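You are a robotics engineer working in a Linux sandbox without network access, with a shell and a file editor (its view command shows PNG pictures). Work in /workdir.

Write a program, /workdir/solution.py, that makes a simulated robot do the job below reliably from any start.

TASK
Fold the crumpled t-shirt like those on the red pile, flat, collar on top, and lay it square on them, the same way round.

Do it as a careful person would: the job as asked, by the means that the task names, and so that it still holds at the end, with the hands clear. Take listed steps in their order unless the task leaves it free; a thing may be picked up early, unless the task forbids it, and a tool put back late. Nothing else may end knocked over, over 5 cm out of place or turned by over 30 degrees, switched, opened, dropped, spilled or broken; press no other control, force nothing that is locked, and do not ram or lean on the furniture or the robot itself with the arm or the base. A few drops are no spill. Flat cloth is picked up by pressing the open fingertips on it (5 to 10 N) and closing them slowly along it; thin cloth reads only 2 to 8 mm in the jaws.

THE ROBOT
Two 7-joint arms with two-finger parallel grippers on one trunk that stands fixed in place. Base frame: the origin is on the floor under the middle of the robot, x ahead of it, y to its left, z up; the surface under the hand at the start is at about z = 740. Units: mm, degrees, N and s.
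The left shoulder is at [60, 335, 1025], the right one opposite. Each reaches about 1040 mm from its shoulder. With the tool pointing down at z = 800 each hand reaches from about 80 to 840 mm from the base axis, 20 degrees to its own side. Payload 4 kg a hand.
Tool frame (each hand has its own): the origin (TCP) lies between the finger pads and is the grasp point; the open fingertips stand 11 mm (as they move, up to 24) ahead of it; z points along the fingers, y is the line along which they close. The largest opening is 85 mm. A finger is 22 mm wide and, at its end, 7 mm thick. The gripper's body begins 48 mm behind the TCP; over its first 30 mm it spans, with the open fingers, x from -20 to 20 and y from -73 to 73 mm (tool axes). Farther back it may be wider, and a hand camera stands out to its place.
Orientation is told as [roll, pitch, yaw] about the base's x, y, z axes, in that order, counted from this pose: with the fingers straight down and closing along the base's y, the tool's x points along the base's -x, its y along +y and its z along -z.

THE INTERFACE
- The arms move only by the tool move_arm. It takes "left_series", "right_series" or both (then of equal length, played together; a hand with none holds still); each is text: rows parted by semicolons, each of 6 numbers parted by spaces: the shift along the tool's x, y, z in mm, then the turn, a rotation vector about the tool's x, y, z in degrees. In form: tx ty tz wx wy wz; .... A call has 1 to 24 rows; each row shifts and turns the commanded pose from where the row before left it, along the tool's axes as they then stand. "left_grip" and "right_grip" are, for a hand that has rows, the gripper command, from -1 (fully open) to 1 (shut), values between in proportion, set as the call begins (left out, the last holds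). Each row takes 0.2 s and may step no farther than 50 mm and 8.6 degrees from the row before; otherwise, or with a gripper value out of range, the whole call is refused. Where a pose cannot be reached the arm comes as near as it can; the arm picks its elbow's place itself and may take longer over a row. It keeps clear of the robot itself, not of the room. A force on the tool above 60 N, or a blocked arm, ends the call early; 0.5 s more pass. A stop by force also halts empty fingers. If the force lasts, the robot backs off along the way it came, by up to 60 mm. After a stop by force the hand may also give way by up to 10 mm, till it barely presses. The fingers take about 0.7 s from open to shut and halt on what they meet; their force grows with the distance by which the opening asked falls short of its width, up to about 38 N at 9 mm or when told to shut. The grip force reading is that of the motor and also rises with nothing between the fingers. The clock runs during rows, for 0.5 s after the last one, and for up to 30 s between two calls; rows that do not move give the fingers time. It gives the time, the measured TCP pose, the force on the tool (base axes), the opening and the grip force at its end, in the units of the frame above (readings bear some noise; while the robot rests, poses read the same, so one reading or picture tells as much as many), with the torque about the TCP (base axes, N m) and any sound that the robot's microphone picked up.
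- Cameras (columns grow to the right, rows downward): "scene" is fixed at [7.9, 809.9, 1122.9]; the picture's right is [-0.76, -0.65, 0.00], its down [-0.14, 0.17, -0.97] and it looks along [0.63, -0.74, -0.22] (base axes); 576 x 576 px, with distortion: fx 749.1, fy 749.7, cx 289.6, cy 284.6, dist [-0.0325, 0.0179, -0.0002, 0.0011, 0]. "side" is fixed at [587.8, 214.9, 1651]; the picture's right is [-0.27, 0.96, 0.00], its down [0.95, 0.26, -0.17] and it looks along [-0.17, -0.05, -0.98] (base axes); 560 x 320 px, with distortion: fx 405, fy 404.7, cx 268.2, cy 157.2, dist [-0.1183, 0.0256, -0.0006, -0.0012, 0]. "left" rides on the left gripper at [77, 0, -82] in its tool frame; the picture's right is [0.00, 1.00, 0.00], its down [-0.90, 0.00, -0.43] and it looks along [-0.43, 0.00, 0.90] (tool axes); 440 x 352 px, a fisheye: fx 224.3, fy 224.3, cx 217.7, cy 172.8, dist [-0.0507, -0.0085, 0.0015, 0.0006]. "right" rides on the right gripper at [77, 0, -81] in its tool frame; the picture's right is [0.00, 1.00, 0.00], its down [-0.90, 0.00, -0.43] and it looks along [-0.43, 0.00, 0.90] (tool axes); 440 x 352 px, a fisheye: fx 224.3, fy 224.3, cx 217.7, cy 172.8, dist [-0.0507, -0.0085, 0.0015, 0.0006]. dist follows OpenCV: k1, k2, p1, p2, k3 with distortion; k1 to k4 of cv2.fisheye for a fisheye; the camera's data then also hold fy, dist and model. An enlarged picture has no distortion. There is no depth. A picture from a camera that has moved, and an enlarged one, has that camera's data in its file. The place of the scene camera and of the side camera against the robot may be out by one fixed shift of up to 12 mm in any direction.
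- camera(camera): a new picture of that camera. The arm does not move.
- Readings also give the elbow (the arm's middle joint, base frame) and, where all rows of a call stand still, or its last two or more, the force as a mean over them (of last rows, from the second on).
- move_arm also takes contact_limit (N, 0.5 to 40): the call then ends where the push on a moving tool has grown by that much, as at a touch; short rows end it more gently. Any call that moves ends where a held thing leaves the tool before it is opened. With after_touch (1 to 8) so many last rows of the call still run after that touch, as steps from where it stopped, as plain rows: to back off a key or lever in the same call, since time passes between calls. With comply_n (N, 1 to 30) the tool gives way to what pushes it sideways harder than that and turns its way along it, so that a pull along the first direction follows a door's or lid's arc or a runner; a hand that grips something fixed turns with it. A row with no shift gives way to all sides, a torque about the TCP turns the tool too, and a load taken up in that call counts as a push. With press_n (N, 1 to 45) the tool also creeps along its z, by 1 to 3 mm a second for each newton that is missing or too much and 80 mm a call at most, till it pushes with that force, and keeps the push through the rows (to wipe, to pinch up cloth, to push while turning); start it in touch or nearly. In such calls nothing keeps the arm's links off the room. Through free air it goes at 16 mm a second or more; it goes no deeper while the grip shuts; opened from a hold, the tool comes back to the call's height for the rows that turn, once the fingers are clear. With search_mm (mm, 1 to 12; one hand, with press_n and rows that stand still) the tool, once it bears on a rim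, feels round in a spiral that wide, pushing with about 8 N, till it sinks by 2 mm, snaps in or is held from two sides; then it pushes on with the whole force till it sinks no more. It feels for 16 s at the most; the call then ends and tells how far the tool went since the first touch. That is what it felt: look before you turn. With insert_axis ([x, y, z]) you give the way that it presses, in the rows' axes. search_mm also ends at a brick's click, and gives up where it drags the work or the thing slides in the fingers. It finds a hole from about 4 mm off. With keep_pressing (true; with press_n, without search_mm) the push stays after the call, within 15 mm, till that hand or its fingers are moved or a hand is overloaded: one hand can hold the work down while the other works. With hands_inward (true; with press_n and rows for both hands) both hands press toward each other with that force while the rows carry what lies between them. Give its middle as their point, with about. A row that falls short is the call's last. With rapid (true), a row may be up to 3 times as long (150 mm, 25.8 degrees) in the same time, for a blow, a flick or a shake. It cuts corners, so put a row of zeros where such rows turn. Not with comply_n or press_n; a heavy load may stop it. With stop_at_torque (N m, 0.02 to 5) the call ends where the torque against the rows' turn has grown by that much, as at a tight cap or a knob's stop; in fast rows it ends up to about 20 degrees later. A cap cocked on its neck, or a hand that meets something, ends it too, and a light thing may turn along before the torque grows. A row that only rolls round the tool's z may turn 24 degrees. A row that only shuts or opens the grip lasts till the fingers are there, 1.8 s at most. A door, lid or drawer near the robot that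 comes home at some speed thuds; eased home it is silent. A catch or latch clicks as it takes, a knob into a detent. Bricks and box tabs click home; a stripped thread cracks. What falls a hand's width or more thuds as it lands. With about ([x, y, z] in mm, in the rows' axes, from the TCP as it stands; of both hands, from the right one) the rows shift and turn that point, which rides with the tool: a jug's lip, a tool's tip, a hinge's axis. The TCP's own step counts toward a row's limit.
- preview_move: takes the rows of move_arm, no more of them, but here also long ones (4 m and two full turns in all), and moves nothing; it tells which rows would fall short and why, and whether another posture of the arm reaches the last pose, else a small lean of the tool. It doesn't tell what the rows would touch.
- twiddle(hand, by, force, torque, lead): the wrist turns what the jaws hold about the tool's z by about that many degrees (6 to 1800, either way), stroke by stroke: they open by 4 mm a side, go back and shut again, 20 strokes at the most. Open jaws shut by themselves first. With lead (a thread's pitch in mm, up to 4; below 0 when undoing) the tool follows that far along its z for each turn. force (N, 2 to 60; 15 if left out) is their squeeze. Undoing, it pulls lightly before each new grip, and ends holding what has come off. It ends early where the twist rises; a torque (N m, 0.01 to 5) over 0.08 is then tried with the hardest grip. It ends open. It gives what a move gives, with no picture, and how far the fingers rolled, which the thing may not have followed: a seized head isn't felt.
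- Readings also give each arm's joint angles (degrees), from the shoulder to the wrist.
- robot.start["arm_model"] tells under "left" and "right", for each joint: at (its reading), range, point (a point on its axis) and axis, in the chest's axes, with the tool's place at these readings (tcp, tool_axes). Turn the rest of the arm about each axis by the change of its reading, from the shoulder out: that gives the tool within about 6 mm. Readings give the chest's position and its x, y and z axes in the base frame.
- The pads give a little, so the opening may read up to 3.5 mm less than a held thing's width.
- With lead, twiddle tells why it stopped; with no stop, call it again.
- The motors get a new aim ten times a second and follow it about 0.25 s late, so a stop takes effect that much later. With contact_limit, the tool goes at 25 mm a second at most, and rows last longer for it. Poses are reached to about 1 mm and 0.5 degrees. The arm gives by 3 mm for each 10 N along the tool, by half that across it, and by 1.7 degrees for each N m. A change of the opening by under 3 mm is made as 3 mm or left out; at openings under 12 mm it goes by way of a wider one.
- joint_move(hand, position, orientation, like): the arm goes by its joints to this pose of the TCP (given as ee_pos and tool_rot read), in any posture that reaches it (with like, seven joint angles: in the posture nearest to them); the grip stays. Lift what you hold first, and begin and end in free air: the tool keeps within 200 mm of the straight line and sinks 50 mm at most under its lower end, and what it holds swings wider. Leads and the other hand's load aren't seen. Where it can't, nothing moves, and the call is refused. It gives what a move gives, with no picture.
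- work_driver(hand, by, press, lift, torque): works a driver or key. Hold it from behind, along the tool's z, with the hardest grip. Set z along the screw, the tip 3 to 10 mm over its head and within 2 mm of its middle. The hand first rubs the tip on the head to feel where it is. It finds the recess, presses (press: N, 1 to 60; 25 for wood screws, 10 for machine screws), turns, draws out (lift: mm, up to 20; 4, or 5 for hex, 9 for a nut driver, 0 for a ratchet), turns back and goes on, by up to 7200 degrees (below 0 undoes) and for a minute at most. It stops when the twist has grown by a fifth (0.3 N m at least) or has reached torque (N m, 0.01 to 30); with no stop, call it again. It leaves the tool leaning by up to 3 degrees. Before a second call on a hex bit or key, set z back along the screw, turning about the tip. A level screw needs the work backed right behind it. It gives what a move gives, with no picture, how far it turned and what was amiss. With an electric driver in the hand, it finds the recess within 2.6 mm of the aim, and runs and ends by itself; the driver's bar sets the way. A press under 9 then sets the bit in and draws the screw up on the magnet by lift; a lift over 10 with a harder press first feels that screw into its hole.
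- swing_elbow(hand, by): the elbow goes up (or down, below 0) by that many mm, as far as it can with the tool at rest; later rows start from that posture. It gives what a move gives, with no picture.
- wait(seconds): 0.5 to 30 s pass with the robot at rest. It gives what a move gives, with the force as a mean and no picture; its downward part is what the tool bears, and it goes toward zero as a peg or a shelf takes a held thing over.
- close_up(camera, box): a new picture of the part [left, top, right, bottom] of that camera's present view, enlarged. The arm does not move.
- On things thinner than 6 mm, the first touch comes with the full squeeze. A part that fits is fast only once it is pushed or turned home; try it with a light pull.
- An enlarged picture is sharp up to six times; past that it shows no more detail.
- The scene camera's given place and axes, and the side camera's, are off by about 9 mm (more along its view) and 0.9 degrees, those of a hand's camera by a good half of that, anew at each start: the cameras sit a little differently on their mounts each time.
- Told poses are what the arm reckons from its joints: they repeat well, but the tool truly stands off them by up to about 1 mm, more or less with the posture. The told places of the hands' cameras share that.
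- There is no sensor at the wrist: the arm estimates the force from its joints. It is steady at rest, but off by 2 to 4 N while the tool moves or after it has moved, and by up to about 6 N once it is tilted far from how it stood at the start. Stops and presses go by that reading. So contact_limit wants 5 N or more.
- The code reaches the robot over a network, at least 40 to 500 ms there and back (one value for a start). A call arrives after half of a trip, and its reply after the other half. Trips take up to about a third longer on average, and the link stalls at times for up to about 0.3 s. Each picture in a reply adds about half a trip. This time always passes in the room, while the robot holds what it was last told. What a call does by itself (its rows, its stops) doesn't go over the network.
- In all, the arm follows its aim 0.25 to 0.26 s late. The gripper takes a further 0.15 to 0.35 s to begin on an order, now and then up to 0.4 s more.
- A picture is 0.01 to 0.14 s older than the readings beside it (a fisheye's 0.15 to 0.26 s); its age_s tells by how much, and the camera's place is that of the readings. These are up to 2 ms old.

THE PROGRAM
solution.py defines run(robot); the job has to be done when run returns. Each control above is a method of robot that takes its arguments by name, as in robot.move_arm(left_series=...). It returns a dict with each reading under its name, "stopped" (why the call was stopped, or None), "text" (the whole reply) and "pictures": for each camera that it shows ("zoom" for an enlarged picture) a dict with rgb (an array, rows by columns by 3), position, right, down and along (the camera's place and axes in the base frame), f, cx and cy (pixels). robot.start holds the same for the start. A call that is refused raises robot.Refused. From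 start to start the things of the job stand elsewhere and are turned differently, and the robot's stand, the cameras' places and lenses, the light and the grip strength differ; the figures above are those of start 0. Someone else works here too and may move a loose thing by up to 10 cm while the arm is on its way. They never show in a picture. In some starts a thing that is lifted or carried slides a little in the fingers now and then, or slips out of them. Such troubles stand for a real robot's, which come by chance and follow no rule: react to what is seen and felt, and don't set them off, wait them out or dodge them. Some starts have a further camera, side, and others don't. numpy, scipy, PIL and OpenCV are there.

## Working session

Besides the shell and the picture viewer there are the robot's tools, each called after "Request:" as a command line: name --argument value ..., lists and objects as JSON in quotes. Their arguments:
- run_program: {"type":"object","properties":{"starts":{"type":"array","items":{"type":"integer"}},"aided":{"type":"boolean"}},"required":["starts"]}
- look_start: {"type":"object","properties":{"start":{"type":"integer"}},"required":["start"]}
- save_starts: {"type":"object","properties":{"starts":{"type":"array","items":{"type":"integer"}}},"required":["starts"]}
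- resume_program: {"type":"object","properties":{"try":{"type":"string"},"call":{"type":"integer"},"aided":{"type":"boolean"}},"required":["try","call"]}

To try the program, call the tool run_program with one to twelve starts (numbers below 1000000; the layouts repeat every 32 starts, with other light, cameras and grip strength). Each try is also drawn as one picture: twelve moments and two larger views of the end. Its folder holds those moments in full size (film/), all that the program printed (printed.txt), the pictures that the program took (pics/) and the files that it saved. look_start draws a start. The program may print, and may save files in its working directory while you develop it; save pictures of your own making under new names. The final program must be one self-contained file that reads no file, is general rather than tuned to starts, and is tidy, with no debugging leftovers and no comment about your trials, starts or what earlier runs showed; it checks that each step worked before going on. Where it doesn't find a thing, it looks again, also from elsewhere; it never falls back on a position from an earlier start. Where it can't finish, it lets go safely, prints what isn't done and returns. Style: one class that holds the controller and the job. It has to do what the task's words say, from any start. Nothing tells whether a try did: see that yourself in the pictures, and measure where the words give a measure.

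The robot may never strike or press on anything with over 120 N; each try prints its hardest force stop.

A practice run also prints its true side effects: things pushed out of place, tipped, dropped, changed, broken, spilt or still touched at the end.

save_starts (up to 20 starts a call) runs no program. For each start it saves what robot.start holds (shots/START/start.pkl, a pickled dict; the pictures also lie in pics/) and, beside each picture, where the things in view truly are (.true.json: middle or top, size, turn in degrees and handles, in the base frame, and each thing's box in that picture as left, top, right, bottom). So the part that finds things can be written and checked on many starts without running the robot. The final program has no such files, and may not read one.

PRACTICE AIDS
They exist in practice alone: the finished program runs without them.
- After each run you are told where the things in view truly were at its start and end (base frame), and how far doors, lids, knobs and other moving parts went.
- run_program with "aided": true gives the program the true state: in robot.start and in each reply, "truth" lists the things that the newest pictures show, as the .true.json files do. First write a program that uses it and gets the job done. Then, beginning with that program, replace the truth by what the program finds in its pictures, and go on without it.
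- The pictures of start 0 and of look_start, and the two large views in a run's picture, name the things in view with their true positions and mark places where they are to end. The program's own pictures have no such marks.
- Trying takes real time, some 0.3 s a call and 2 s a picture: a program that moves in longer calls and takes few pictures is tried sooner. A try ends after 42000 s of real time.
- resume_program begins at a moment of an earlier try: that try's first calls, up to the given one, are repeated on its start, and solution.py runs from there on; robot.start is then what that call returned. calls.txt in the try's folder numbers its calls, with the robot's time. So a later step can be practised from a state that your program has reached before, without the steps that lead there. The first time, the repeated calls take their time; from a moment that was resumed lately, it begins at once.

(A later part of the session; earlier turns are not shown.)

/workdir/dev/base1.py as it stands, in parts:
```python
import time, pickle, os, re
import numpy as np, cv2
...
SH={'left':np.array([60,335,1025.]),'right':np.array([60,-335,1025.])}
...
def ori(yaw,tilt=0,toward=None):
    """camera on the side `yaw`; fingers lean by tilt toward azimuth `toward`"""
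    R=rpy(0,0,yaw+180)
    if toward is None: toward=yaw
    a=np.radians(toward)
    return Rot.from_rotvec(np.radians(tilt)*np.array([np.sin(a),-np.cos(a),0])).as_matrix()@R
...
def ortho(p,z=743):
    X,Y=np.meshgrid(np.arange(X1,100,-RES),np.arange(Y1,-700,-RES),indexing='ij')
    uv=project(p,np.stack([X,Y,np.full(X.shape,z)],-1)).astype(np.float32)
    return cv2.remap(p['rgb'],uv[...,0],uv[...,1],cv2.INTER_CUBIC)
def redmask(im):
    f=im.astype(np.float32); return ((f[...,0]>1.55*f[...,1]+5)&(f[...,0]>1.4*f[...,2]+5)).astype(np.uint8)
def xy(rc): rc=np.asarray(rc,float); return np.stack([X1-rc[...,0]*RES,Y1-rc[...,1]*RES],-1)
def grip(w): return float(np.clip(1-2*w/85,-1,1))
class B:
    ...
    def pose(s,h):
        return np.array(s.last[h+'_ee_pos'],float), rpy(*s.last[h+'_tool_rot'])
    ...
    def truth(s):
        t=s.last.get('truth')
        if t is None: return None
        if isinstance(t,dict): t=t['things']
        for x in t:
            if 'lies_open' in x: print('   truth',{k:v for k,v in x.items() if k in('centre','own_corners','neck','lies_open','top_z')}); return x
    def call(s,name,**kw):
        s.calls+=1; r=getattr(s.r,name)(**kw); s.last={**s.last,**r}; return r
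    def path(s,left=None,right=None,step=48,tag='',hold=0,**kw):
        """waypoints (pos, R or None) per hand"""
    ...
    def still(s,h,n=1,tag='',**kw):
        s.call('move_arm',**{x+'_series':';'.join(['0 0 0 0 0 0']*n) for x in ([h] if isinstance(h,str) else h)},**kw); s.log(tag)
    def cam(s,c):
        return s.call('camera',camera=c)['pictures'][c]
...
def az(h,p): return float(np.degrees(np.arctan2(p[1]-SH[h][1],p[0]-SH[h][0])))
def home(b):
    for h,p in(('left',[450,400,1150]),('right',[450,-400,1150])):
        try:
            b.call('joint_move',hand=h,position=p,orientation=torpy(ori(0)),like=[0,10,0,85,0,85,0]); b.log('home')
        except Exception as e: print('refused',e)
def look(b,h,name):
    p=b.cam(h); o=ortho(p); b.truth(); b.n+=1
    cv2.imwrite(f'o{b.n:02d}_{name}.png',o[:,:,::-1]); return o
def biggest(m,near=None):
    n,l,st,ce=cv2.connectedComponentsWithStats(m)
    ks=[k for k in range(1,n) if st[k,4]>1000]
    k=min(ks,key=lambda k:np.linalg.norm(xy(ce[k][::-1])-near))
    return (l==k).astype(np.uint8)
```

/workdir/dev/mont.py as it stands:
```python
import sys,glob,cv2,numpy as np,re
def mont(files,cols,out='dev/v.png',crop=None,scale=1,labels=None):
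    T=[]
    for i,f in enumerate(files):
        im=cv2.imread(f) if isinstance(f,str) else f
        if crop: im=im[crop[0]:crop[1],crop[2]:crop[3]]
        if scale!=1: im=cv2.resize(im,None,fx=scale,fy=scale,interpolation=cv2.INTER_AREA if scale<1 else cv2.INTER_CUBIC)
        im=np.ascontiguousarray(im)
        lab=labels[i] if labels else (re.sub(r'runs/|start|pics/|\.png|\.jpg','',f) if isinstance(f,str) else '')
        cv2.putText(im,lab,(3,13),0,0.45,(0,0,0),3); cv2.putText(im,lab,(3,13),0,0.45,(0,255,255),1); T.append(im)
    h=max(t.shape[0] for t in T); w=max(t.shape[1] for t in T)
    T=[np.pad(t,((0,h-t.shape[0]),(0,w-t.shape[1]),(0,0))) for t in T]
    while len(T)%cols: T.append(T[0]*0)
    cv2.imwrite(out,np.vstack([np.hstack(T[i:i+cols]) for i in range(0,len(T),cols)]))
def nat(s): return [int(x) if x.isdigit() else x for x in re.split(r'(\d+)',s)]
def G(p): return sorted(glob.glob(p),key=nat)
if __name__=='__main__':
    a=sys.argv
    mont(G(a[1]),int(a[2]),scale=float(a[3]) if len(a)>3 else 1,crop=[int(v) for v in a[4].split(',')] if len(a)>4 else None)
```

View /workdir/dev/v.png

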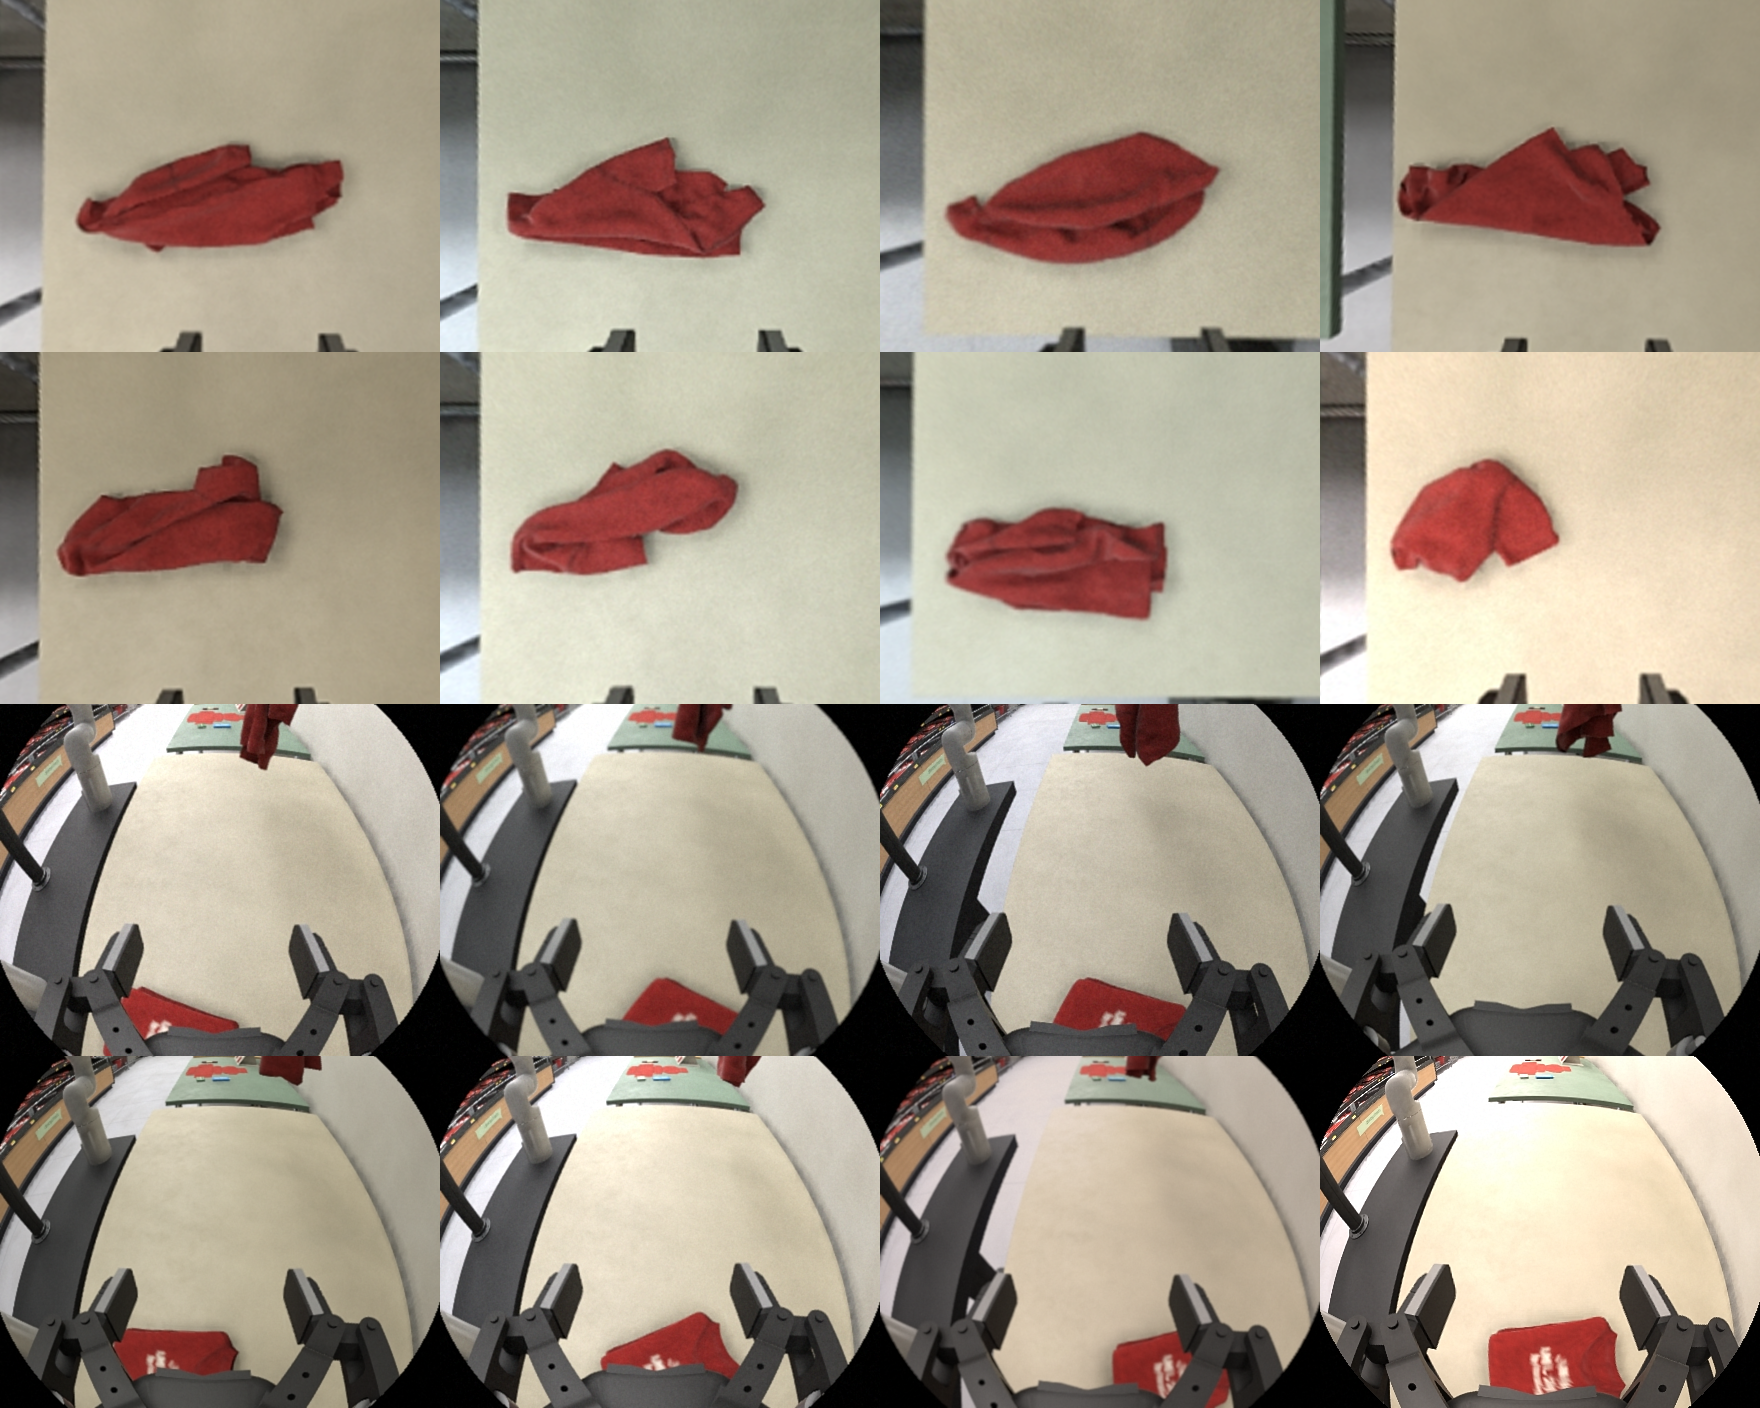

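```bash
cd /workdir; python3 - <<'E'
s=open('dev/base1.py').read()
s=s.replace("import time, pickle, os, re","import time, pickle, os, re, builtins\ndef print(*a,**k):\n    with open('log.txt','a') as f: builtins.print(*a,file=f)")
s+='''
def unit(a): return np.array([np.cos(np.radians(a)),np.sin(np.radians(a))])
def ang(v): return float(np.degrees(np.arctan2(v[1],v[0])))
def wrap(a,p=360): return (a+p/2)%p-p/2
def reach_tilt(h,p,yaw,lim=715):
    for t in range(0,61,3):
        R=ori(yaw,t); w=np.array(p)-309.5*R[:,2]
        if np.linalg.norm(w-SH[h])<lim: return t
    return None
def pose_at(h,p,yaw):
    for k in range(0,91,5):
        y=yaw+np.clip(wrap(az(h,p)-yaw),-k,k); t=reach_tilt(h,p,y)
        if t is not None: return (np.array(p,float),ori(y,t))
    print('UNREACHABLE',h,p); return (np.array(p,float),ori(az(h,p),60))
def pinch(b,G,w=40,f=7):
    """G: hand -> (xy, yaw)"""
    W={}
    for h,(g,yaw) in G.items():
        yaw=az(h,g)+wrap(yaw-az(h,g),180); p,R=pose_at(h,[*g,765],yaw); tip=np.array([*g,743.]); 
        W[h]=[(tip-R[:,2]*22+[0,0,90],R),(tip-R[:,2]*22+[0,0,12],R)]
    b.path(**{h:W[h][:1] for h in W},tag='pre',rapid=True,step=120,hold=1,**{h+'_grip':grip(w) for h in G})
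    b.path(**{h:W[h][1:] for h in W},tag='down')
    b.still(list(G),2,press_n=f,tag='shut',**{h+'_grip':1 for h in G})
def tip_of(m,score,inset=12):
    P=xy(np.argwhere(m)); sc=score(P); e=P[np.argmax(sc)]
    near=P[np.linalg.norm(P-e,axis=1)<45]; u=e-near.mean(0); u/=np.linalg.norm(u)
    return e-u*inset,ang(u)
'''
open('dev/base1.py','w').write(s)
E
cat dev/base1.py > solution.py; cat >> solution.py <<'E'
def run(robot):
    b=B(robot); t=b.truth(); c=np.array(t['centre']); k=[1,4,8,11,13,19,30,31,12,22,16,23].index(b.id)
    home(b)
    F=dict(rapid=True,step=120,hold=1)
    b.path(left=[pose_at('left',[c[0]+20,c[1]+60,1150],-20)],tag='look',**F)
    o=look(b,'left','heap'); m=biggest(redmask(o),c[:2])
    if k<8:
        a=[70,100,290,330,180,130,20,230][k]; g,d=tip_of(m,lambda P:P@unit(a))
    else:
        g=np.array(t['neck'][:2]); d=ang(g-c[:2])
    pinch(b,{'left':(g,d)})
    b.path(left=[([*g,880],None),([520,60,1100],ori(-20,25)),([520,0,1260],ori(-20,45)),pose_at('left',[520,260,900],0),pose_at('left',[520,430,790],0)],tag='hang lay')
    b.path(right=[([470,20,1120],ori(60,15))],tag='look',**F)
    o=look(b,'right','A'); H=b.pose('left')[0][:2]; m=biggest(redmask(o),H-[0,200])
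    g,d=tip_of(m,lambda P:np.linalg.norm(P-H,axis=1))
    pinch(b,{'right':(g,d)})
    b.still('left',1,left_grip=grip(40),tag='open')
    b.path(left=[([520,430,900],None),([450,500,1150],ori(0))],tag='up',**F)
    b.path(right=[([*g,900],None),([520,250,1150],ori(50,45)),([520,300,1280],ori(50,55)),pose_at('right',[520,40,900],20),pose_at('right',[520,-130,790],0)],tag='hang lay')
    b.path(left=[([470,300,1150],ori(-30,15))],tag='look',**F)
    o=look(b,'left','B'); H=b.pose('right')[0][:2]; m=biggest(redmask(o),H+[0,200])
    g,d=tip_of(m,lambda P:np.linalg.norm(P-H,axis=1))
    pinch(b,{'left':(g,d)})
    def two(name,extra):
        l,r=b.pose('left')[0],b.pose('right')[0]; D=np.linalg.norm((l-r)[:2]); print('D',D); yc=140
        def at(x,z,D,t): return dict(left=([x,yc+D/2,z],ori(-10,t)),right=([x,yc-D/2,z],ori(10,t)))
        def seq(*A): return {h:[a[h] for a in A] for h in SH}
        b.path(**seq(dict(left=(l+[0,0,80],None),right=(r+[0,0,80],None)),at(680,1230,D,40)),tag='lift'); 
        b.path(**seq(at(680,1230,D+extra,40)),contact_limit=5,tag='stretch')
        b.still(['left','right'],2,tag='rest')
        l,r=b.pose('left')[0],b.pose('right')[0]; D=np.linalg.norm((l-r)[:2])-10; print('D',D)
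        b.cam('scene'); b.truth()
        b.path(**seq(at(750,1130,D,35),at(480,850,D,0),at(350,780,D,0)),tag='lay')
    two('C',80)
    b.still('left',1,left_grip=grip(40),tag='open')
    l=b.pose('left')[0]
    b.path(left=[(l+[0,0,100],None),([450,250,1200],ori(0,10))],tag='look',**F)
    o=look(b,'left','C'); m=biggest(redmask(o),np.array([450,140]))
    g,d=tip_of(m,lambda P:P[:,0])
    if g[1]<60:
        b.still('right',1,right_grip=grip(40),tag='open')
        r=b.pose('right')[0]; b.path(right=[(r+[0,0,100],None)],tag='up')
        g2,d2=tip_of(m,lambda P:P[:,1]-0.5*P[:,0])
        pinch(b,{'left':(g2,d2),'right':(g,d)})
    else: pinch(b,{'left':(g,d)})
    two('D',120)
    b.still(['left','right'],1,left_grip=grip(40),right_grip=grip(40),tag='open')
    l,r=b.pose('left')[0],b.pose('right')[0]
    b.path(left=[(l+[0,0,100],None),([520,170,1230],ori(0,12))],right=[(r+[0,0,100],None),([400,-300,1100],ori(0,0))],tag='look',**F)
    look(b,'left','D')
    r=b.call('close_up',camera='left',box=[70,0,370,240]); cv2.imwrite('zoom.png',ortho(r['pictures']['zoom'])[:,:,::-1])
E
```

```text
(no output)
```

Request:
run_program --starts '[1,4,8,11,13,19,30,31,12,22,16,23]' --aided true

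```text
start 1: the program ran to its end; ended at 112 s after 45 calls; force stops 0; side effects: none; picture: runs/005_start1/film.png
truly, at the start (base frame, mm): red kids t-shirt middle [451.0, -53.0, 766.0], its own corners (two of the hem, then the upper outer ends) [[467.0, -63.0, 741.0], [445.0, 0.0, 741.0], [430.0, 40.0, 745.0], [502.0, -138.0, 741.0]], the middle of its top edge [472.0, 60.0, 741.0], 24% lying open; folded kids t-shirt middle [396.0, -361.0, 771.0], turned -109.0 degrees; folded kids t-shirt middle [406.0, -359.0, 750.0], turned -112.0 degrees
truly, at the end (base frame, mm): red kids t-shirt middle [396.0, 112.0, 748.0], its own corners (two of the hem, then the upper outer ends) [[550.0, 218.0, 751.0], [349.0, 332.0, 741.0], [524.0, 135.0, 743.0], [470.0, -83.0, 752.0]], the middle of its top edge [358.0, -60.0, 747.0], 51% lying open; folded kids t-shirt middle [396.0, -361.0, 771.0], turned -109.0 degrees; folded kids t-shirt middle [406.0, -359.0, 750.0], turned -112.0 degrees

start 4: the program ran to its end; ended at 98 s after 43 calls; force stops 0; side effects: none; picture: runs/005_start4/film.png
truly, at the start (base frame, mm): red kids t-shirt middle [492.0, 9.0, 766.0], its own corners (two of the hem, then the upper outer ends) [[507.0, -4.0, 741.0], [494.0, 62.0, 741.0], [486.0, 103.0, 745.0], [530.0, -83.0, 741.0]], the middle of its top edge [531.0, 117.0, 741.0], 24% lying open; folded kids t-shirt middle [530.0, -348.0, 771.0], turned -123.0 degrees; folded kids t-shirt middle [538.0, -346.0, 750.0], turned -125.0 degrees
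truly, at the end (base frame, mm): red kids t-shirt middle [414.0, 130.0, 748.0], its own corners (two of the hem, then the upper outer ends) [[430.0, 32.0, 764.0], [432.0, 5.0, 755.0], [623.0, 53.0, 741.0], [332.0, 291.0, 751.0]], the middle of its top edge [508.0, 263.0, 745.0], 58% lying open; folded kids t-shirt middle [530.0, -348.0, 771.0], turned -123.0 degrees; folded kids t-shirt middle [538.0, -346.0, 750.0], turned -125.0 degrees

start 8: the program ran to its end; ended at 100 s after 45 calls; force stops 0; side effects: none; picture: runs/005_start8/film.png
truly, at the start (base frame, mm): red kids t-shirt middle [578.0, 24.0, 766.0], its own corners (two of the hem, then the upper outer ends) [[596.0, 18.0, 741.0], [559.0, 74.0, 741.0], [536.0, 109.0, 745.0], [648.0, -47.0, 741.0]], the middle of its top edge [572.0, 138.0, 741.0], 24% lying open; folded kids t-shirt middle [520.0, -338.0, 771.0], turned -112.0 degrees; folded kids t-shirt middle [529.0, -334.0, 750.0], turned -115.0 degrees
truly, at the end (base frame, mm): red kids t-shirt middle [580.0, 388.0, 762.0], its own corners (two of the hem, then the upper outer ends) [[692.0, 393.0, 795.0], [609.0, 299.0, 742.0], [681.0, 409.0, 741.0], [340.0, 405.0, 741.0]], the middle of its top edge [577.0, 401.0, 752.0], 27% lying open; folded kids t-shirt middle [520.0, -338.0, 771.0], turned -112.0 degrees; folded kids t-shirt middle [529.0, -334.0, 750.0], turned -115.0 degrees

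start 11: the program ran to its end; ended at 94 s after 43 calls; force stops 0; side effects: none; picture: runs/005_start11/film.png
truly, at the start (base frame, mm): red kids t-shirt middle [455.0, -17.0, 766.0], its own corners (two of the hem, then the upper outer ends) [[472.0, -24.0, 741.0], [440.0, 34.0, 741.0], [419.0, 71.0, 745.0], [519.0, -93.0, 741.0]], the middle of its top edge [458.0, 98.0, 741.0], 24% lying open; folded kids t-shirt middle [544.0, -444.0, 771.0], turned -68.0 degrees; folded kids t-shirt middle [552.0, -436.0, 750.0], turned -70.0 degrees
truly, at the end (base frame, mm): red kids t-shirt middle [510.0, 595.0, 757.0], its own corners (two of the hem, then the upper outer ends) [[574.0, 563.0, 742.0], [656.0, 545.0, 746.0], [412.0, 627.0, 765.0], [584.0, 575.0, 778.0]], the middle of its top edge [369.0, 546.0, 748.0], 30% lying open; folded kids t-shirt middle [544.0, -444.0, 771.0], turned -68.0 degrees; folded kids t-shirt middle [552.0, -436.0, 750.0], turned -70.0 degrees

start 13: the program ran to its end; ended at 96 s after 43 calls; force stops 0; side effects: none; picture: runs/005_start13/film.png
truly, at the start (base frame, mm): red kids t-shirt middle [375.0, 17.0, 766.0], its own corners (two of the hem, then the upper outer ends) [[389.0, 4.0, 741.0], [381.0, 71.0, 741.0], [375.0, 112.0, 745.0], [406.0, -77.0, 741.0]], the middle of its top edge [421.0, 123.0, 741.0], 24% lying open; folded kids t-shirt middle [406.0, -319.0, 771.0], turned -89.0 degrees; folded kids t-shirt middle [416.0, -315.0, 750.0], turned -92.0 degrees
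truly, at the end (base frame, mm): red kids t-shirt middle [553.0, -37.0, 756.0], its own corners (two of the hem, then the upper outer ends) [[730.0, -83.0, 747.0], [739.0, -2.0, 747.0], [590.0, -112.0, 741.0], [507.0, -100.0, 748.0]], the middle of its top edge [357.0, -56.0, 747.0], 33% lying open; folded kids t-shirt middle [406.0, -319.0, 771.0], turned -89.0 degrees; folded kids t-shirt middle [416.0, -315.0, 750.0], turned -92.0 degrees

start 19: the program ran to its end; ended at 93 s after 43 calls; force stops 0; side effects: none; picture: runs/005_start19/film.png
truly, at the start (base frame, mm): red kids t-shirt middle [514.0, 41.0, 766.0], its own corners (two of the hem, then the upper outer ends) [[533.0, 37.0, 741.0], [491.0, 89.0, 741.0], [465.0, 122.0, 745.0], [590.0, -23.0, 741.0]], the middle of its top edge [499.0, 155.0, 741.0], 24% lying open; folded kids t-shirt middle [511.0, -313.0, 771.0], turned -66.0 degrees; folded kids t-shirt middle [519.0, -307.0, 750.0], turned -68.0 degrees
truly, at the end (base frame, mm): red kids t-shirt middle [430.0, 119.0, 747.0], its own corners (two of the hem, then the upper outer ends) [[467.0, 30.0, 746.0], [410.0, -54.0, 752.0], [644.0, 38.0, 741.0], [346.0, 349.0, 745.0]], the middle of its top edge [520.0, 261.0, 742.0], 61% lying open; folded kids t-shirt middle [511.0, -313.0, 771.0], turned -66.0 degrees; folded kids t-shirt middle [519.0, -307.0, 750.0], turned -68.0 degrees

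start 30: the program ran to its end; ended at 112 s after 43 calls; force stops 0; side effects: none; picture: runs/005_start30/film.png
truly, at the start (base frame, mm): red kids t-shirt middle [549.0, -49.0, 766.0], its own corners (two of the hem, then the upper outer ends) [[565.0, -59.0, 741.0], [543.0, 4.0, 741.0], [530.0, 44.0, 745.0], [598.0, -135.0, 741.0]], the middle of its top edge [573.0, 64.0, 741.0], 24% lying open; folded kids t-shirt middle [621.0, -324.0, 771.0], turned -83.0 degrees; folded kids t-shirt middle [633.0, -315.0, 750.0], turned -86.0 degrees
truly, at the end (base frame, mm): red kids t-shirt middle [574.0, -59.0, 758.0], its own corners (two of the hem, then the upper outer ends) [[452.0, -177.0, 752.0], [454.0, -75.0, 741.0], [717.0, -141.0, 741.0], [721.0, 50.0, 746.0]], the middle of its top edge [669.0, -113.0, 742.0], 36% lying open; folded kids t-shirt middle [621.0, -324.0, 771.0], turned -83.0 degrees; folded kids t-shirt middle [633.0, -315.0, 750.0], turned -86.0 degrees

start 31: the program ran to its end; ended at 94 s after 45 calls; force stops 0; side effects: none; picture: runs/005_start31/film.png
truly, at the start (base frame, mm): red kids t-shirt middle [451.0, 38.0, 766.0], its own corners (two of the hem, then the upper outer ends) [[465.0, 26.0, 741.0], [454.0, 92.0, 741.0], [447.0, 133.0, 745.0], [485.0, -54.0, 741.0]], the middle of its top edge [493.0, 145.0, 741.0], 24% lying open; folded kids t-shirt middle [516.0, -302.0, 771.0], turned -83.0 degrees; folded kids t-shirt middle [528.0, -293.0, 750.0], turned -86.0 degrees
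truly, at the end (base frame, mm): red kids t-shirt middle [575.0, 334.0, 761.0], its own corners (two of the hem, then the upper outer ends) [[411.0, 421.0, 746.0], [572.0, 394.0, 773.0], [590.0, 289.0, 741.0], [699.0, 278.0, 741.0]], the middle of its top edge [584.0, 412.0, 742.0], 29% lying open; folded kids t-shirt middle [516.0, -302.0, 771.0], turned -83.0 degrees; folded kids t-shirt middle [528.0, -293.0, 750.0], turned -86.0 degrees

start 12: the program ran to its end; ended at 98 s after 43 calls; force stops 0; side effects: none; picture: runs/005_start12/film.png
truly, at the start (base frame, mm): red kids t-shirt middle [498.0, -101.0, 766.0], its own corners (two of the hem, then the upper outer ends) [[512.0, -114.0, 741.0], [503.0, -48.0, 741.0], [497.0, -6.0, 745.0], [530.0, -195.0, 741.0]], the middle of its top edge [543.0, 5.0, 741.0], 24% lying open; folded kids t-shirt middle [471.0, -324.0, 771.0], turned -90.0 degrees; folded kids t-shirt middle [481.0, -321.0, 750.0], turned -93.0 degrees
truly, at the end (base frame, mm): red kids t-shirt middle [452.0, 86.0, 749.0], its own corners (two of the hem, then the upper outer ends) [[463.0, -17.0, 750.0], [414.0, -65.0, 751.0], [681.0, 41.0, 747.0], [305.0, 233.0, 742.0]], the middle of its top edge [537.0, 256.0, 742.0], 63% lying open; folded kids t-shirt middle [471.0, -324.0, 771.0], turned -90.0 degrees; folded kids t-shirt middle [481.0, -321.0, 750.0], turned -93.0 degrees

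start 22: the program ran to its end; ended at 101 s after 43 calls; force stops 0; side effects: none; picture: runs/005_start22/film.png
truly, at the start (base frame, mm): red kids t-shirt middle [497.0, -137.0, 766.0], its own corners (two of the hem, then the upper outer ends) [[514.0, -145.0, 741.0], [487.0, -84.0, 741.0], [469.0, -46.0, 745.0], [555.0, -217.0, 741.0]], the middle of its top edge [510.0, -22.0, 741.0], 24% lying open; folded kids t-shirt middle [471.0, -364.0, 771.0], turned -121.0 degrees; folded kids t-shirt middle [479.0, -361.0, 750.0], turned -123.0 degrees
truly, at the end (base frame, mm): red kids t-shirt middle [511.0, 559.0, 757.0], its own corners (two of the hem, then the upper outer ends) [[503.0, 633.0, 728.0], [499.0, 601.0, 759.0], [638.0, 605.0, 751.0], [527.0, 497.0, 741.0]], the middle of its top edge [563.0, 571.0, 753.0], 27% lying open; folded kids t-shirt middle [448.0, -385.0, 771.0], turned -122.0 degrees; folded kids t-shirt middle [489.0, -371.0, 750.0], turned -123.0 degrees

start 16: the program ran to its end; ended at 118 s after 43 calls; force stops 0; side effects: promo shirt on the floor; picture: runs/005_start16/film.png
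truly, at the start (base frame, mm): red kids t-shirt middle [535.0, -185.0, 766.0], its own corners (two of the hem, then the upper outer ends) [[554.0, -185.0, 741.0], [501.0, -144.0, 741.0], [467.0, -119.0, 745.0], [623.0, -229.0, 741.0]], the middle of its top edge [492.0, -78.0, 741.0], 24% lying open; folded kids t-shirt middle [599.0, -455.0, 771.0], turned -80.0 degrees; folded kids t-shirt middle [610.0, -443.0, 750.0], turned -82.0 degrees
truly, at the end (base frame, mm): red kids t-shirt middle [333.0, 545.0, 22.0], its own corners (two of the hem, then the upper outer ends) [[389.0, 504.0, 29.0], [389.0, 470.0, 41.0], [394.0, 463.0, 1.0], [276.0, 670.0, 3.0]], the middle of its top edge [278.0, 563.0, 7.0], 24% lying open; folded kids t-shirt middle [599.0, -455.0, 771.0], turned -80.0 degrees; folded kids t-shirt middle [610.0, -443.0, 750.0], turned -82.0 degrees

start 23: the program ran to its end; ended at 92 s after 43 calls; force stops 0; side effects: none; picture: runs/005_start23/film.png
truly, at the start (base frame, mm): red kids t-shirt middle [603.0, -99.0, 766.0], its own corners (two of the hem, then the upper outer ends) [[622.0, -103.0, 741.0], [581.0, -50.0, 741.0], [555.0, -17.0, 745.0], [678.0, -164.0, 741.0]], the middle of its top edge [589.0, 15.0, 741.0], 24% lying open; folded kids t-shirt middle [504.0, -396.0, 771.0], turned -70.0 degrees; folded kids t-shirt middle [512.0, -386.0, 750.0], turned -73.0 degrees
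truly, at the end (base frame, mm): red kids t-shirt middle [567.0, -73.0, 754.0], its own corners (two of the hem, then the upper outer ends) [[465.0, -55.0, 742.0], [373.0, -75.0, 745.0], [628.0, -84.0, 741.0], [723.0, -185.0, 746.0]], the middle of its top edge [737.0, -8.0, 742.0], 42% lying open; folded kids t-shirt middle [504.0, -396.0, 771.0], turned -70.0 degrees; folded kids t-shirt middle [512.0, -386.0, 750.0], turned -73.0 degrees
```

```bash
cd /workdir; python3 dev/mont.py 'runs/005*/o0[2-5]*' 8 0.5 50,450,200,700; cut -c1-250 runs/005_start4/log.txt | sed -e 's/ q\[[^]]*\]//g' -e 's/stop=None//' | cut -c1-190
```

```text
   truth {'centre': [492.0, 9.0, 766.0], 'top_z': 813.0, 'own_corners': [[507.0, -4.0, 741.0], [494.0, 62.0, 741.0], [486.0, 103.0, 745.0], [530.0, -83.0, 741.0]], 'lies_open': 0.24, 'neck':
[   3.8] #1 t=7.2 home  l:[449.5, 399.7, 1150.1] [-0.1, -0.1, 179.9] F[0.6, -1.0, 0.0] w85.2 r:[498.7, -215.8, 1001.2] [0.0, 0.0, 0.0] F[0.5, -0.1, -0.4] w85.2
[   7.9] #2 t=14.7 home  l:[449.7, 399.7, 1150.0] [-0.1, -0.1, 179.8] F[0.8, -0.7, 0.6] w85.2 r:[450.3, -400.2, 1150.6] [0.0, 0.0, 179.9] F[0.8, 0.9, -0.7] w85.2
[   9.5] #3 t=17.1 look (4 rows)  l:[513.4, 70.3, 1151.3] [0.2, 0.3, 160.1] F[-1.6, -0.2, 0.5] w85.2 r:[450.1, -400.0, 1150.2] [0.0, 0.0, 179.9] F[1.1, 1.2, -0.4] w85.2
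   truth {'centre': [492.0, 9.0, 766.0], 'top_z': 813.0, 'own_corners': [[507.0, -4.0, 741.0], [494.0, 62.0, 741.0], [486.0, 103.0, 745.0], [530.0, -83.0, 741.0]], 'lies_open': 0.24, 'neck':
[  11.8] #5 t=19.8 pre (4 rows)  l:[503.8, 141.1, 854.8] [0.1, -0.3, 92.4] F[0.4, 1.0, 0.8] w40.4 r:[450.1, -400.0, 1150.2] [0.0, 0.0, 179.9] F[1.3, 1.3, -0.2] w85.2
[  14.4] #6 t=20.9 down (2 rows)  l:[505.1, 139.2, 777.1] [0.1, 0.2, 92.3] F[-0.9, -0.6, -0.8] w40.4 r:[450.0, -400.1, 1150.2] [0.0, 0.0, 179.9] F[1.2, 1.6, 0.2] w85.2
[  32.7] #7 t=23.0 shut  l:[505.6, 139.0, 772.6] [0.0, 0.3, 92.3] F[-1.1, 0.5, 7.9] w2.4 r:[449.9, -400.1, 1150.2] [0.0, 0.0, 179.9] F[1.1, 1.8, 0.1] w85.2
[ 134.4] #9 t=31.4 hang lay (31 rows)  l:[517.9, 429.8, 787.1] [-0.1, -0.1, -179.8] F[0.1, 0.7, 1.4] w2.0 r:[450.1, -400.1, 1150.1] [0.0, 0.0, 179.9] F[1.7, 1.0, -0.7] w85.2
[ 163.4] #10 t=33.8 look (5 rows)  l:[517.8, 429.4, 787.6] [-0.2, -0.1, -179.8] F[-0.5, -0.8, -1.3] w2.0 r:[469.4, 19.4, 1120.5] [-0.1, 15.0, -119.9] F[1.2, 1.9, 1.5] w85.2
   truth {'centre': [569.0, 254.0, 760.0], 'top_z': 800.0, 'own_corners': [[640.0, 93.0, 743.0], [566.0, 160.0, 741.0], [508.0, 248.0, 741.0], [539.0, 254.0, 741.0]], 'lies_open': 0.3, 'neck
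[ 187.0] #12 t=36.1 pre (4 rows)  l:[517.7, 429.6, 787.6] [-0.2, -0.1, -179.8] F[-1.0, -0.5, -1.1] w2.0 r:[604.2, 80.7, 853.8] [0.2, 0.0, -71.3] F[0.6, 1.5, -0.6] w40.0
[ 207.9] #13 t=37.9 down (2 rows)  l:[517.7, 429.6, 787.6] [-0.2, -0.1, -179.8] F[-1.0, -1.0, -1.1] w2.0 r:[603.7, 82.1, 777.7] [-0.1, 0.0, -70.7] F[0.2, 1.4, 1.4] w40.0
[ 261.7] #14 t=41.8 shut  l:[517.6, 429.6, 787.6] [-0.2, -0.1, -179.8] F[-0.9, -1.0, -1.1] w2.0 r:[604.3, 83.2, 767.7] [0.0, -0.2, -70.7] F[-0.5, 1.6, 6.9] w3.6
[ 282.2] #15 t=43.3 open  l:[517.4, 429.6, 787.9] [-0.2, -0.1, -179.8] F[-1.0, -0.9, -1.1] w40.0 r:[604.3, 83.2, 767.7] [0.0, -0.2, -70.7] F[-0.4, 1.6, 6.9] w3.6
[ 310.2] #16 t=45.4 up (5 rows)  l:[448.9, 500.4, 1149.8] [0.0, 0.0, -179.8] F[-1.5, 0.2, -0.4] w40.0 r:[604.4, 83.2, 767.7] [0.0, -0.2, -70.7] F[-0.4, 1.0, 7.0] w3.6
[ 406.2] #18 t=52.9 hang lay (30 rows)  l:[449.1, 500.4, 1149.4] [0.0, -0.1, -179.8] F[0.8, 1.0, 2.2] w40.0 r:[518.5, -130.8, 785.7] [-0.2, -0.3, -179.9] F[1.3, 2.2, 0.1] w3.2
[ 432.5] #19 t=55.0 look (3 rows)  l:[469.5, 300.1, 1150.0] [-0.1, 15.1, 150.0] F[-0.1, 1.6, -0.2] w40.0 r:[518.9, -130.9, 785.9] [-0.1, -0.2, -179.9] F[2.0, 1.6, 0.0] w3.2
   truth {'centre': [538.0, 53.0, 761.0], 'top_z': 797.0, 'own_corners': [[449.0, -49.0, 742.0], [470.0, -33.0, 771.0], [442.0, 203.0, 741.0], [563.0, 75.0, 741.0]], 'lies_open': 0.31, 'neck
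[ 458.7] #21 t=57.0 pre (4 rows)  l:[553.9, 209.5, 854.9] [0.1, -0.1, 82.3] F[1.3, 3.0, -0.9] w40.0 r:[518.8, -131.0, 785.8] [-0.1, -0.3, -179.9] F[2.3, 1.6, 0.7] w3.2
[ 474.1] #22 t=58.1 down (2 rows)  l:[555.5, 209.7, 778.2] [0.0, 0.0, 82.4] F[-1.4, 0.5, -0.2] w40.0 r:[518.7, -130.6, 785.9] [-0.1, -0.2, -179.9] F[2.5, 1.9, 0.6] w3.2
[ 519.7] #23 t=60.8 shut  l:[556.7, 209.7, 767.8] [-0.5, 0.1, 82.7] F[-0.2, -1.8, 5.5] w4.0 r:[518.7, -130.6, 785.9] [-0.1, -0.2, -179.9] F[2.6, 2.1, 0.6] w3.2
D 342.4150843639923
[ 578.4] #24 t=64.4 lift (14 rows)  l:[681.0, 311.7, 1226.2] [0.0, 39.8, 170.0] F[-0.5, -1.1, 0.2] w3.6 r:[681.1, -31.0, 1230.2] [0.1, 39.8, -170.1] F[0.8, 2.2, 1.5] w3.2
[ 608.3] #25 t=66.4 stretch (1 rows) stop=stopped in row 1 (left hand): the force on the tool changed by as much as was asked; the commanded pose now lies on the row's line, as far along as 
      ! stopped in row 1 (left hand): the force on the tool changed by as much as was asked; the commanded pose now lies on the row's line, as far along as the tool got
[ 625.2] #26 t=67.5 rest  l:[680.7, 329.3, 1228.2] [0.0, 39.8, 169.8] F[-0.6, -5.6, 0.6] w3.6 r:[679.6, -49.2, 1229.3] [0.1, 39.9, -169.7] F[0.2, 4.1, 2.5] w3.2
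D 368.50159841142016
   truth {'centre': [710.0, 166.0, 1188.0], 'top_z': 1251.0, 'own_corners': [[690.0, -48.0, 1105.0], [675.0, -1.0, 1108.0], [684.0, 280.0, 1141.0], [690.0, 253.0, 1093.0]], 'lies_open': 0.17
[ 691.2] #28 t=71.7 lay (16 rows)  l:[349.0, 323.4, 780.2] [0.2, 0.3, 170.0] F[2.2, -0.7, -0.8] w3.6 r:[352.0, -43.2, 780.1] [-0.2, 0.3, -170.1] F[1.5, 2.4, 1.0] w3.2
[ 717.7] #29 t=73.2 open  l:[349.3, 323.5, 780.3] [0.2, -0.2, 170.1] F[1.2, 1.0, -0.8] w40.4 r:[352.3, -43.5, 779.1] [-0.2, 0.2, -170.2] F[1.7, 1.3, 0.2] w3.2
[ 751.4] #30 t=75.5 look (5 rows)  l:[449.0, 250.5, 1199.5] [-0.2, 10.1, -179.8] F[-2.6, 0.7, 0.2] w40.4 r:[352.4, -43.4, 779.2] [-0.2, 0.2, -170.2] F[0.3, 0.7, 0.2] w3.2
   truth {'centre': [400.0, 156.0, 755.0], 'top_z': 783.0, 'own_corners': [[422.0, -47.0, 742.0], [434.0, -15.0, 741.0], [405.0, 265.0, 741.0], [459.0, 228.0, 749.0]], 'lies_open': 0.32, 'ne
[ 777.5] #32 t=77.6 pre (4 rows)  l:[492.9, 223.3, 855.4] [0.2, 0.2, -164.3] F[-0.9, 0.7, -0.6] w40.4 r:[352.2, -43.4, 779.2] [-0.2, 0.2, -170.2] F[0.6, 0.1, 0.4] w3.2
[ 791.8] #33 t=78.7 down (2 rows)  l:[493.0, 224.6, 776.4] [0.1, 0.0, -164.2] F[0.7, -1.2, 0.8] w40.8 r:[352.0, -43.2, 779.4] [-0.2, 0.2, -170.2] F[0.7, 0.3, 0.5] w3.2
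[ 838.0] #34 t=81.8 shut  l:[493.3, 224.9, 766.4] [0.0, -0.1, -164.2] F[-0.5, 2.1, 7.4] w3.2 r:[351.9, -43.3, 779.3] [-0.2, 0.2, -170.2] F[0.8, 0.2, 0.5] w3.2
D 303.19168854043477
[ 892.3] #35 t=85.9 lift (13 rows)  l:[678.9, 290.7, 1226.1] [-0.1, 39.7, 170.1] F[-1.6, -2.0, -1.9] w3.2 r:[679.7, -12.4, 1230.2] [0.0, 39.9, -169.8] F[0.6, 1.2, 1.3] w3.2
[ 921.3] #36 t=88.2 stretch (2 rows) stop=stopped in row 2 (left hand): the force on the tool changed by as much as was asked; the commanded pose now lies on the row's line, as far along as 
      ! stopped in row 2 (left hand): the force on the tool changed by as much as was asked; the commanded pose now lies on the row's line, as far along as the tool got
[ 934.1] #37 t=89.3 rest  l:[680.1, 317.1, 1227.9] [0.3, 40.1, 170.1] F[0.1, -4.9, -0.2] w3.2 r:[679.1, -36.4, 1229.7] [-0.3, 39.9, -170.2] F[1.0, 3.8, 1.6] w3.2
D 343.5014144243273
   truth {'centre': [681.0, 127.0, 1118.0], 'top_z': 1247.0, 'own_corners': [[714.0, 30.0, 1118.0], [704.0, 8.0, 1112.0], [641.0, 53.0, 909.0], [686.0, 311.0, 1182.0]], 'lies_open': 0.14, 'n
[ 976.1] #39 t=93.5 lay (16 rows)  l:[351.0, 314.0, 780.0] [0.1, 0.1, 170.3] F[-0.6, -2.8, -0.2] w3.2 r:[353.2, -33.4, 780.6] [-0.1, 0.8, -170.1] F[-0.6, 4.4, 0.5] w3.2
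[ 989.1] #40 t=95.0 open  l:[349.7, 314.2, 780.2] [-0.4, 0.0, 170.3] F[-1.0, 1.2, 0.8] w40.4 r:[352.9, -34.4, 779.5] [0.1, 0.0, -170.1] F[-1.0, 2.0, 0.0] w40.4
[ 998.9] #41 t=97.7 look (6 rows)  l:[519.8, 172.2, 1229.7] [0.2, 11.8, 179.9] F[-0.7, 0.9, -1.6] w40.4 r:[397.8, -298.8, 1100.9] [0.2, 0.3, 179.7] F[1.3, 1.9, 0.6] w40.4
   truth {'centre': [414.0, 130.0, 748.0], 'top_z': 779.0, 'own_corners': [[430.0, 32.0, 764.0], [432.0, 5.0, 755.0], [623.0, 53.0, 741.0], [332.0, 291.0, 751.0]], 'lies_open': 0.58, 'neck':
```

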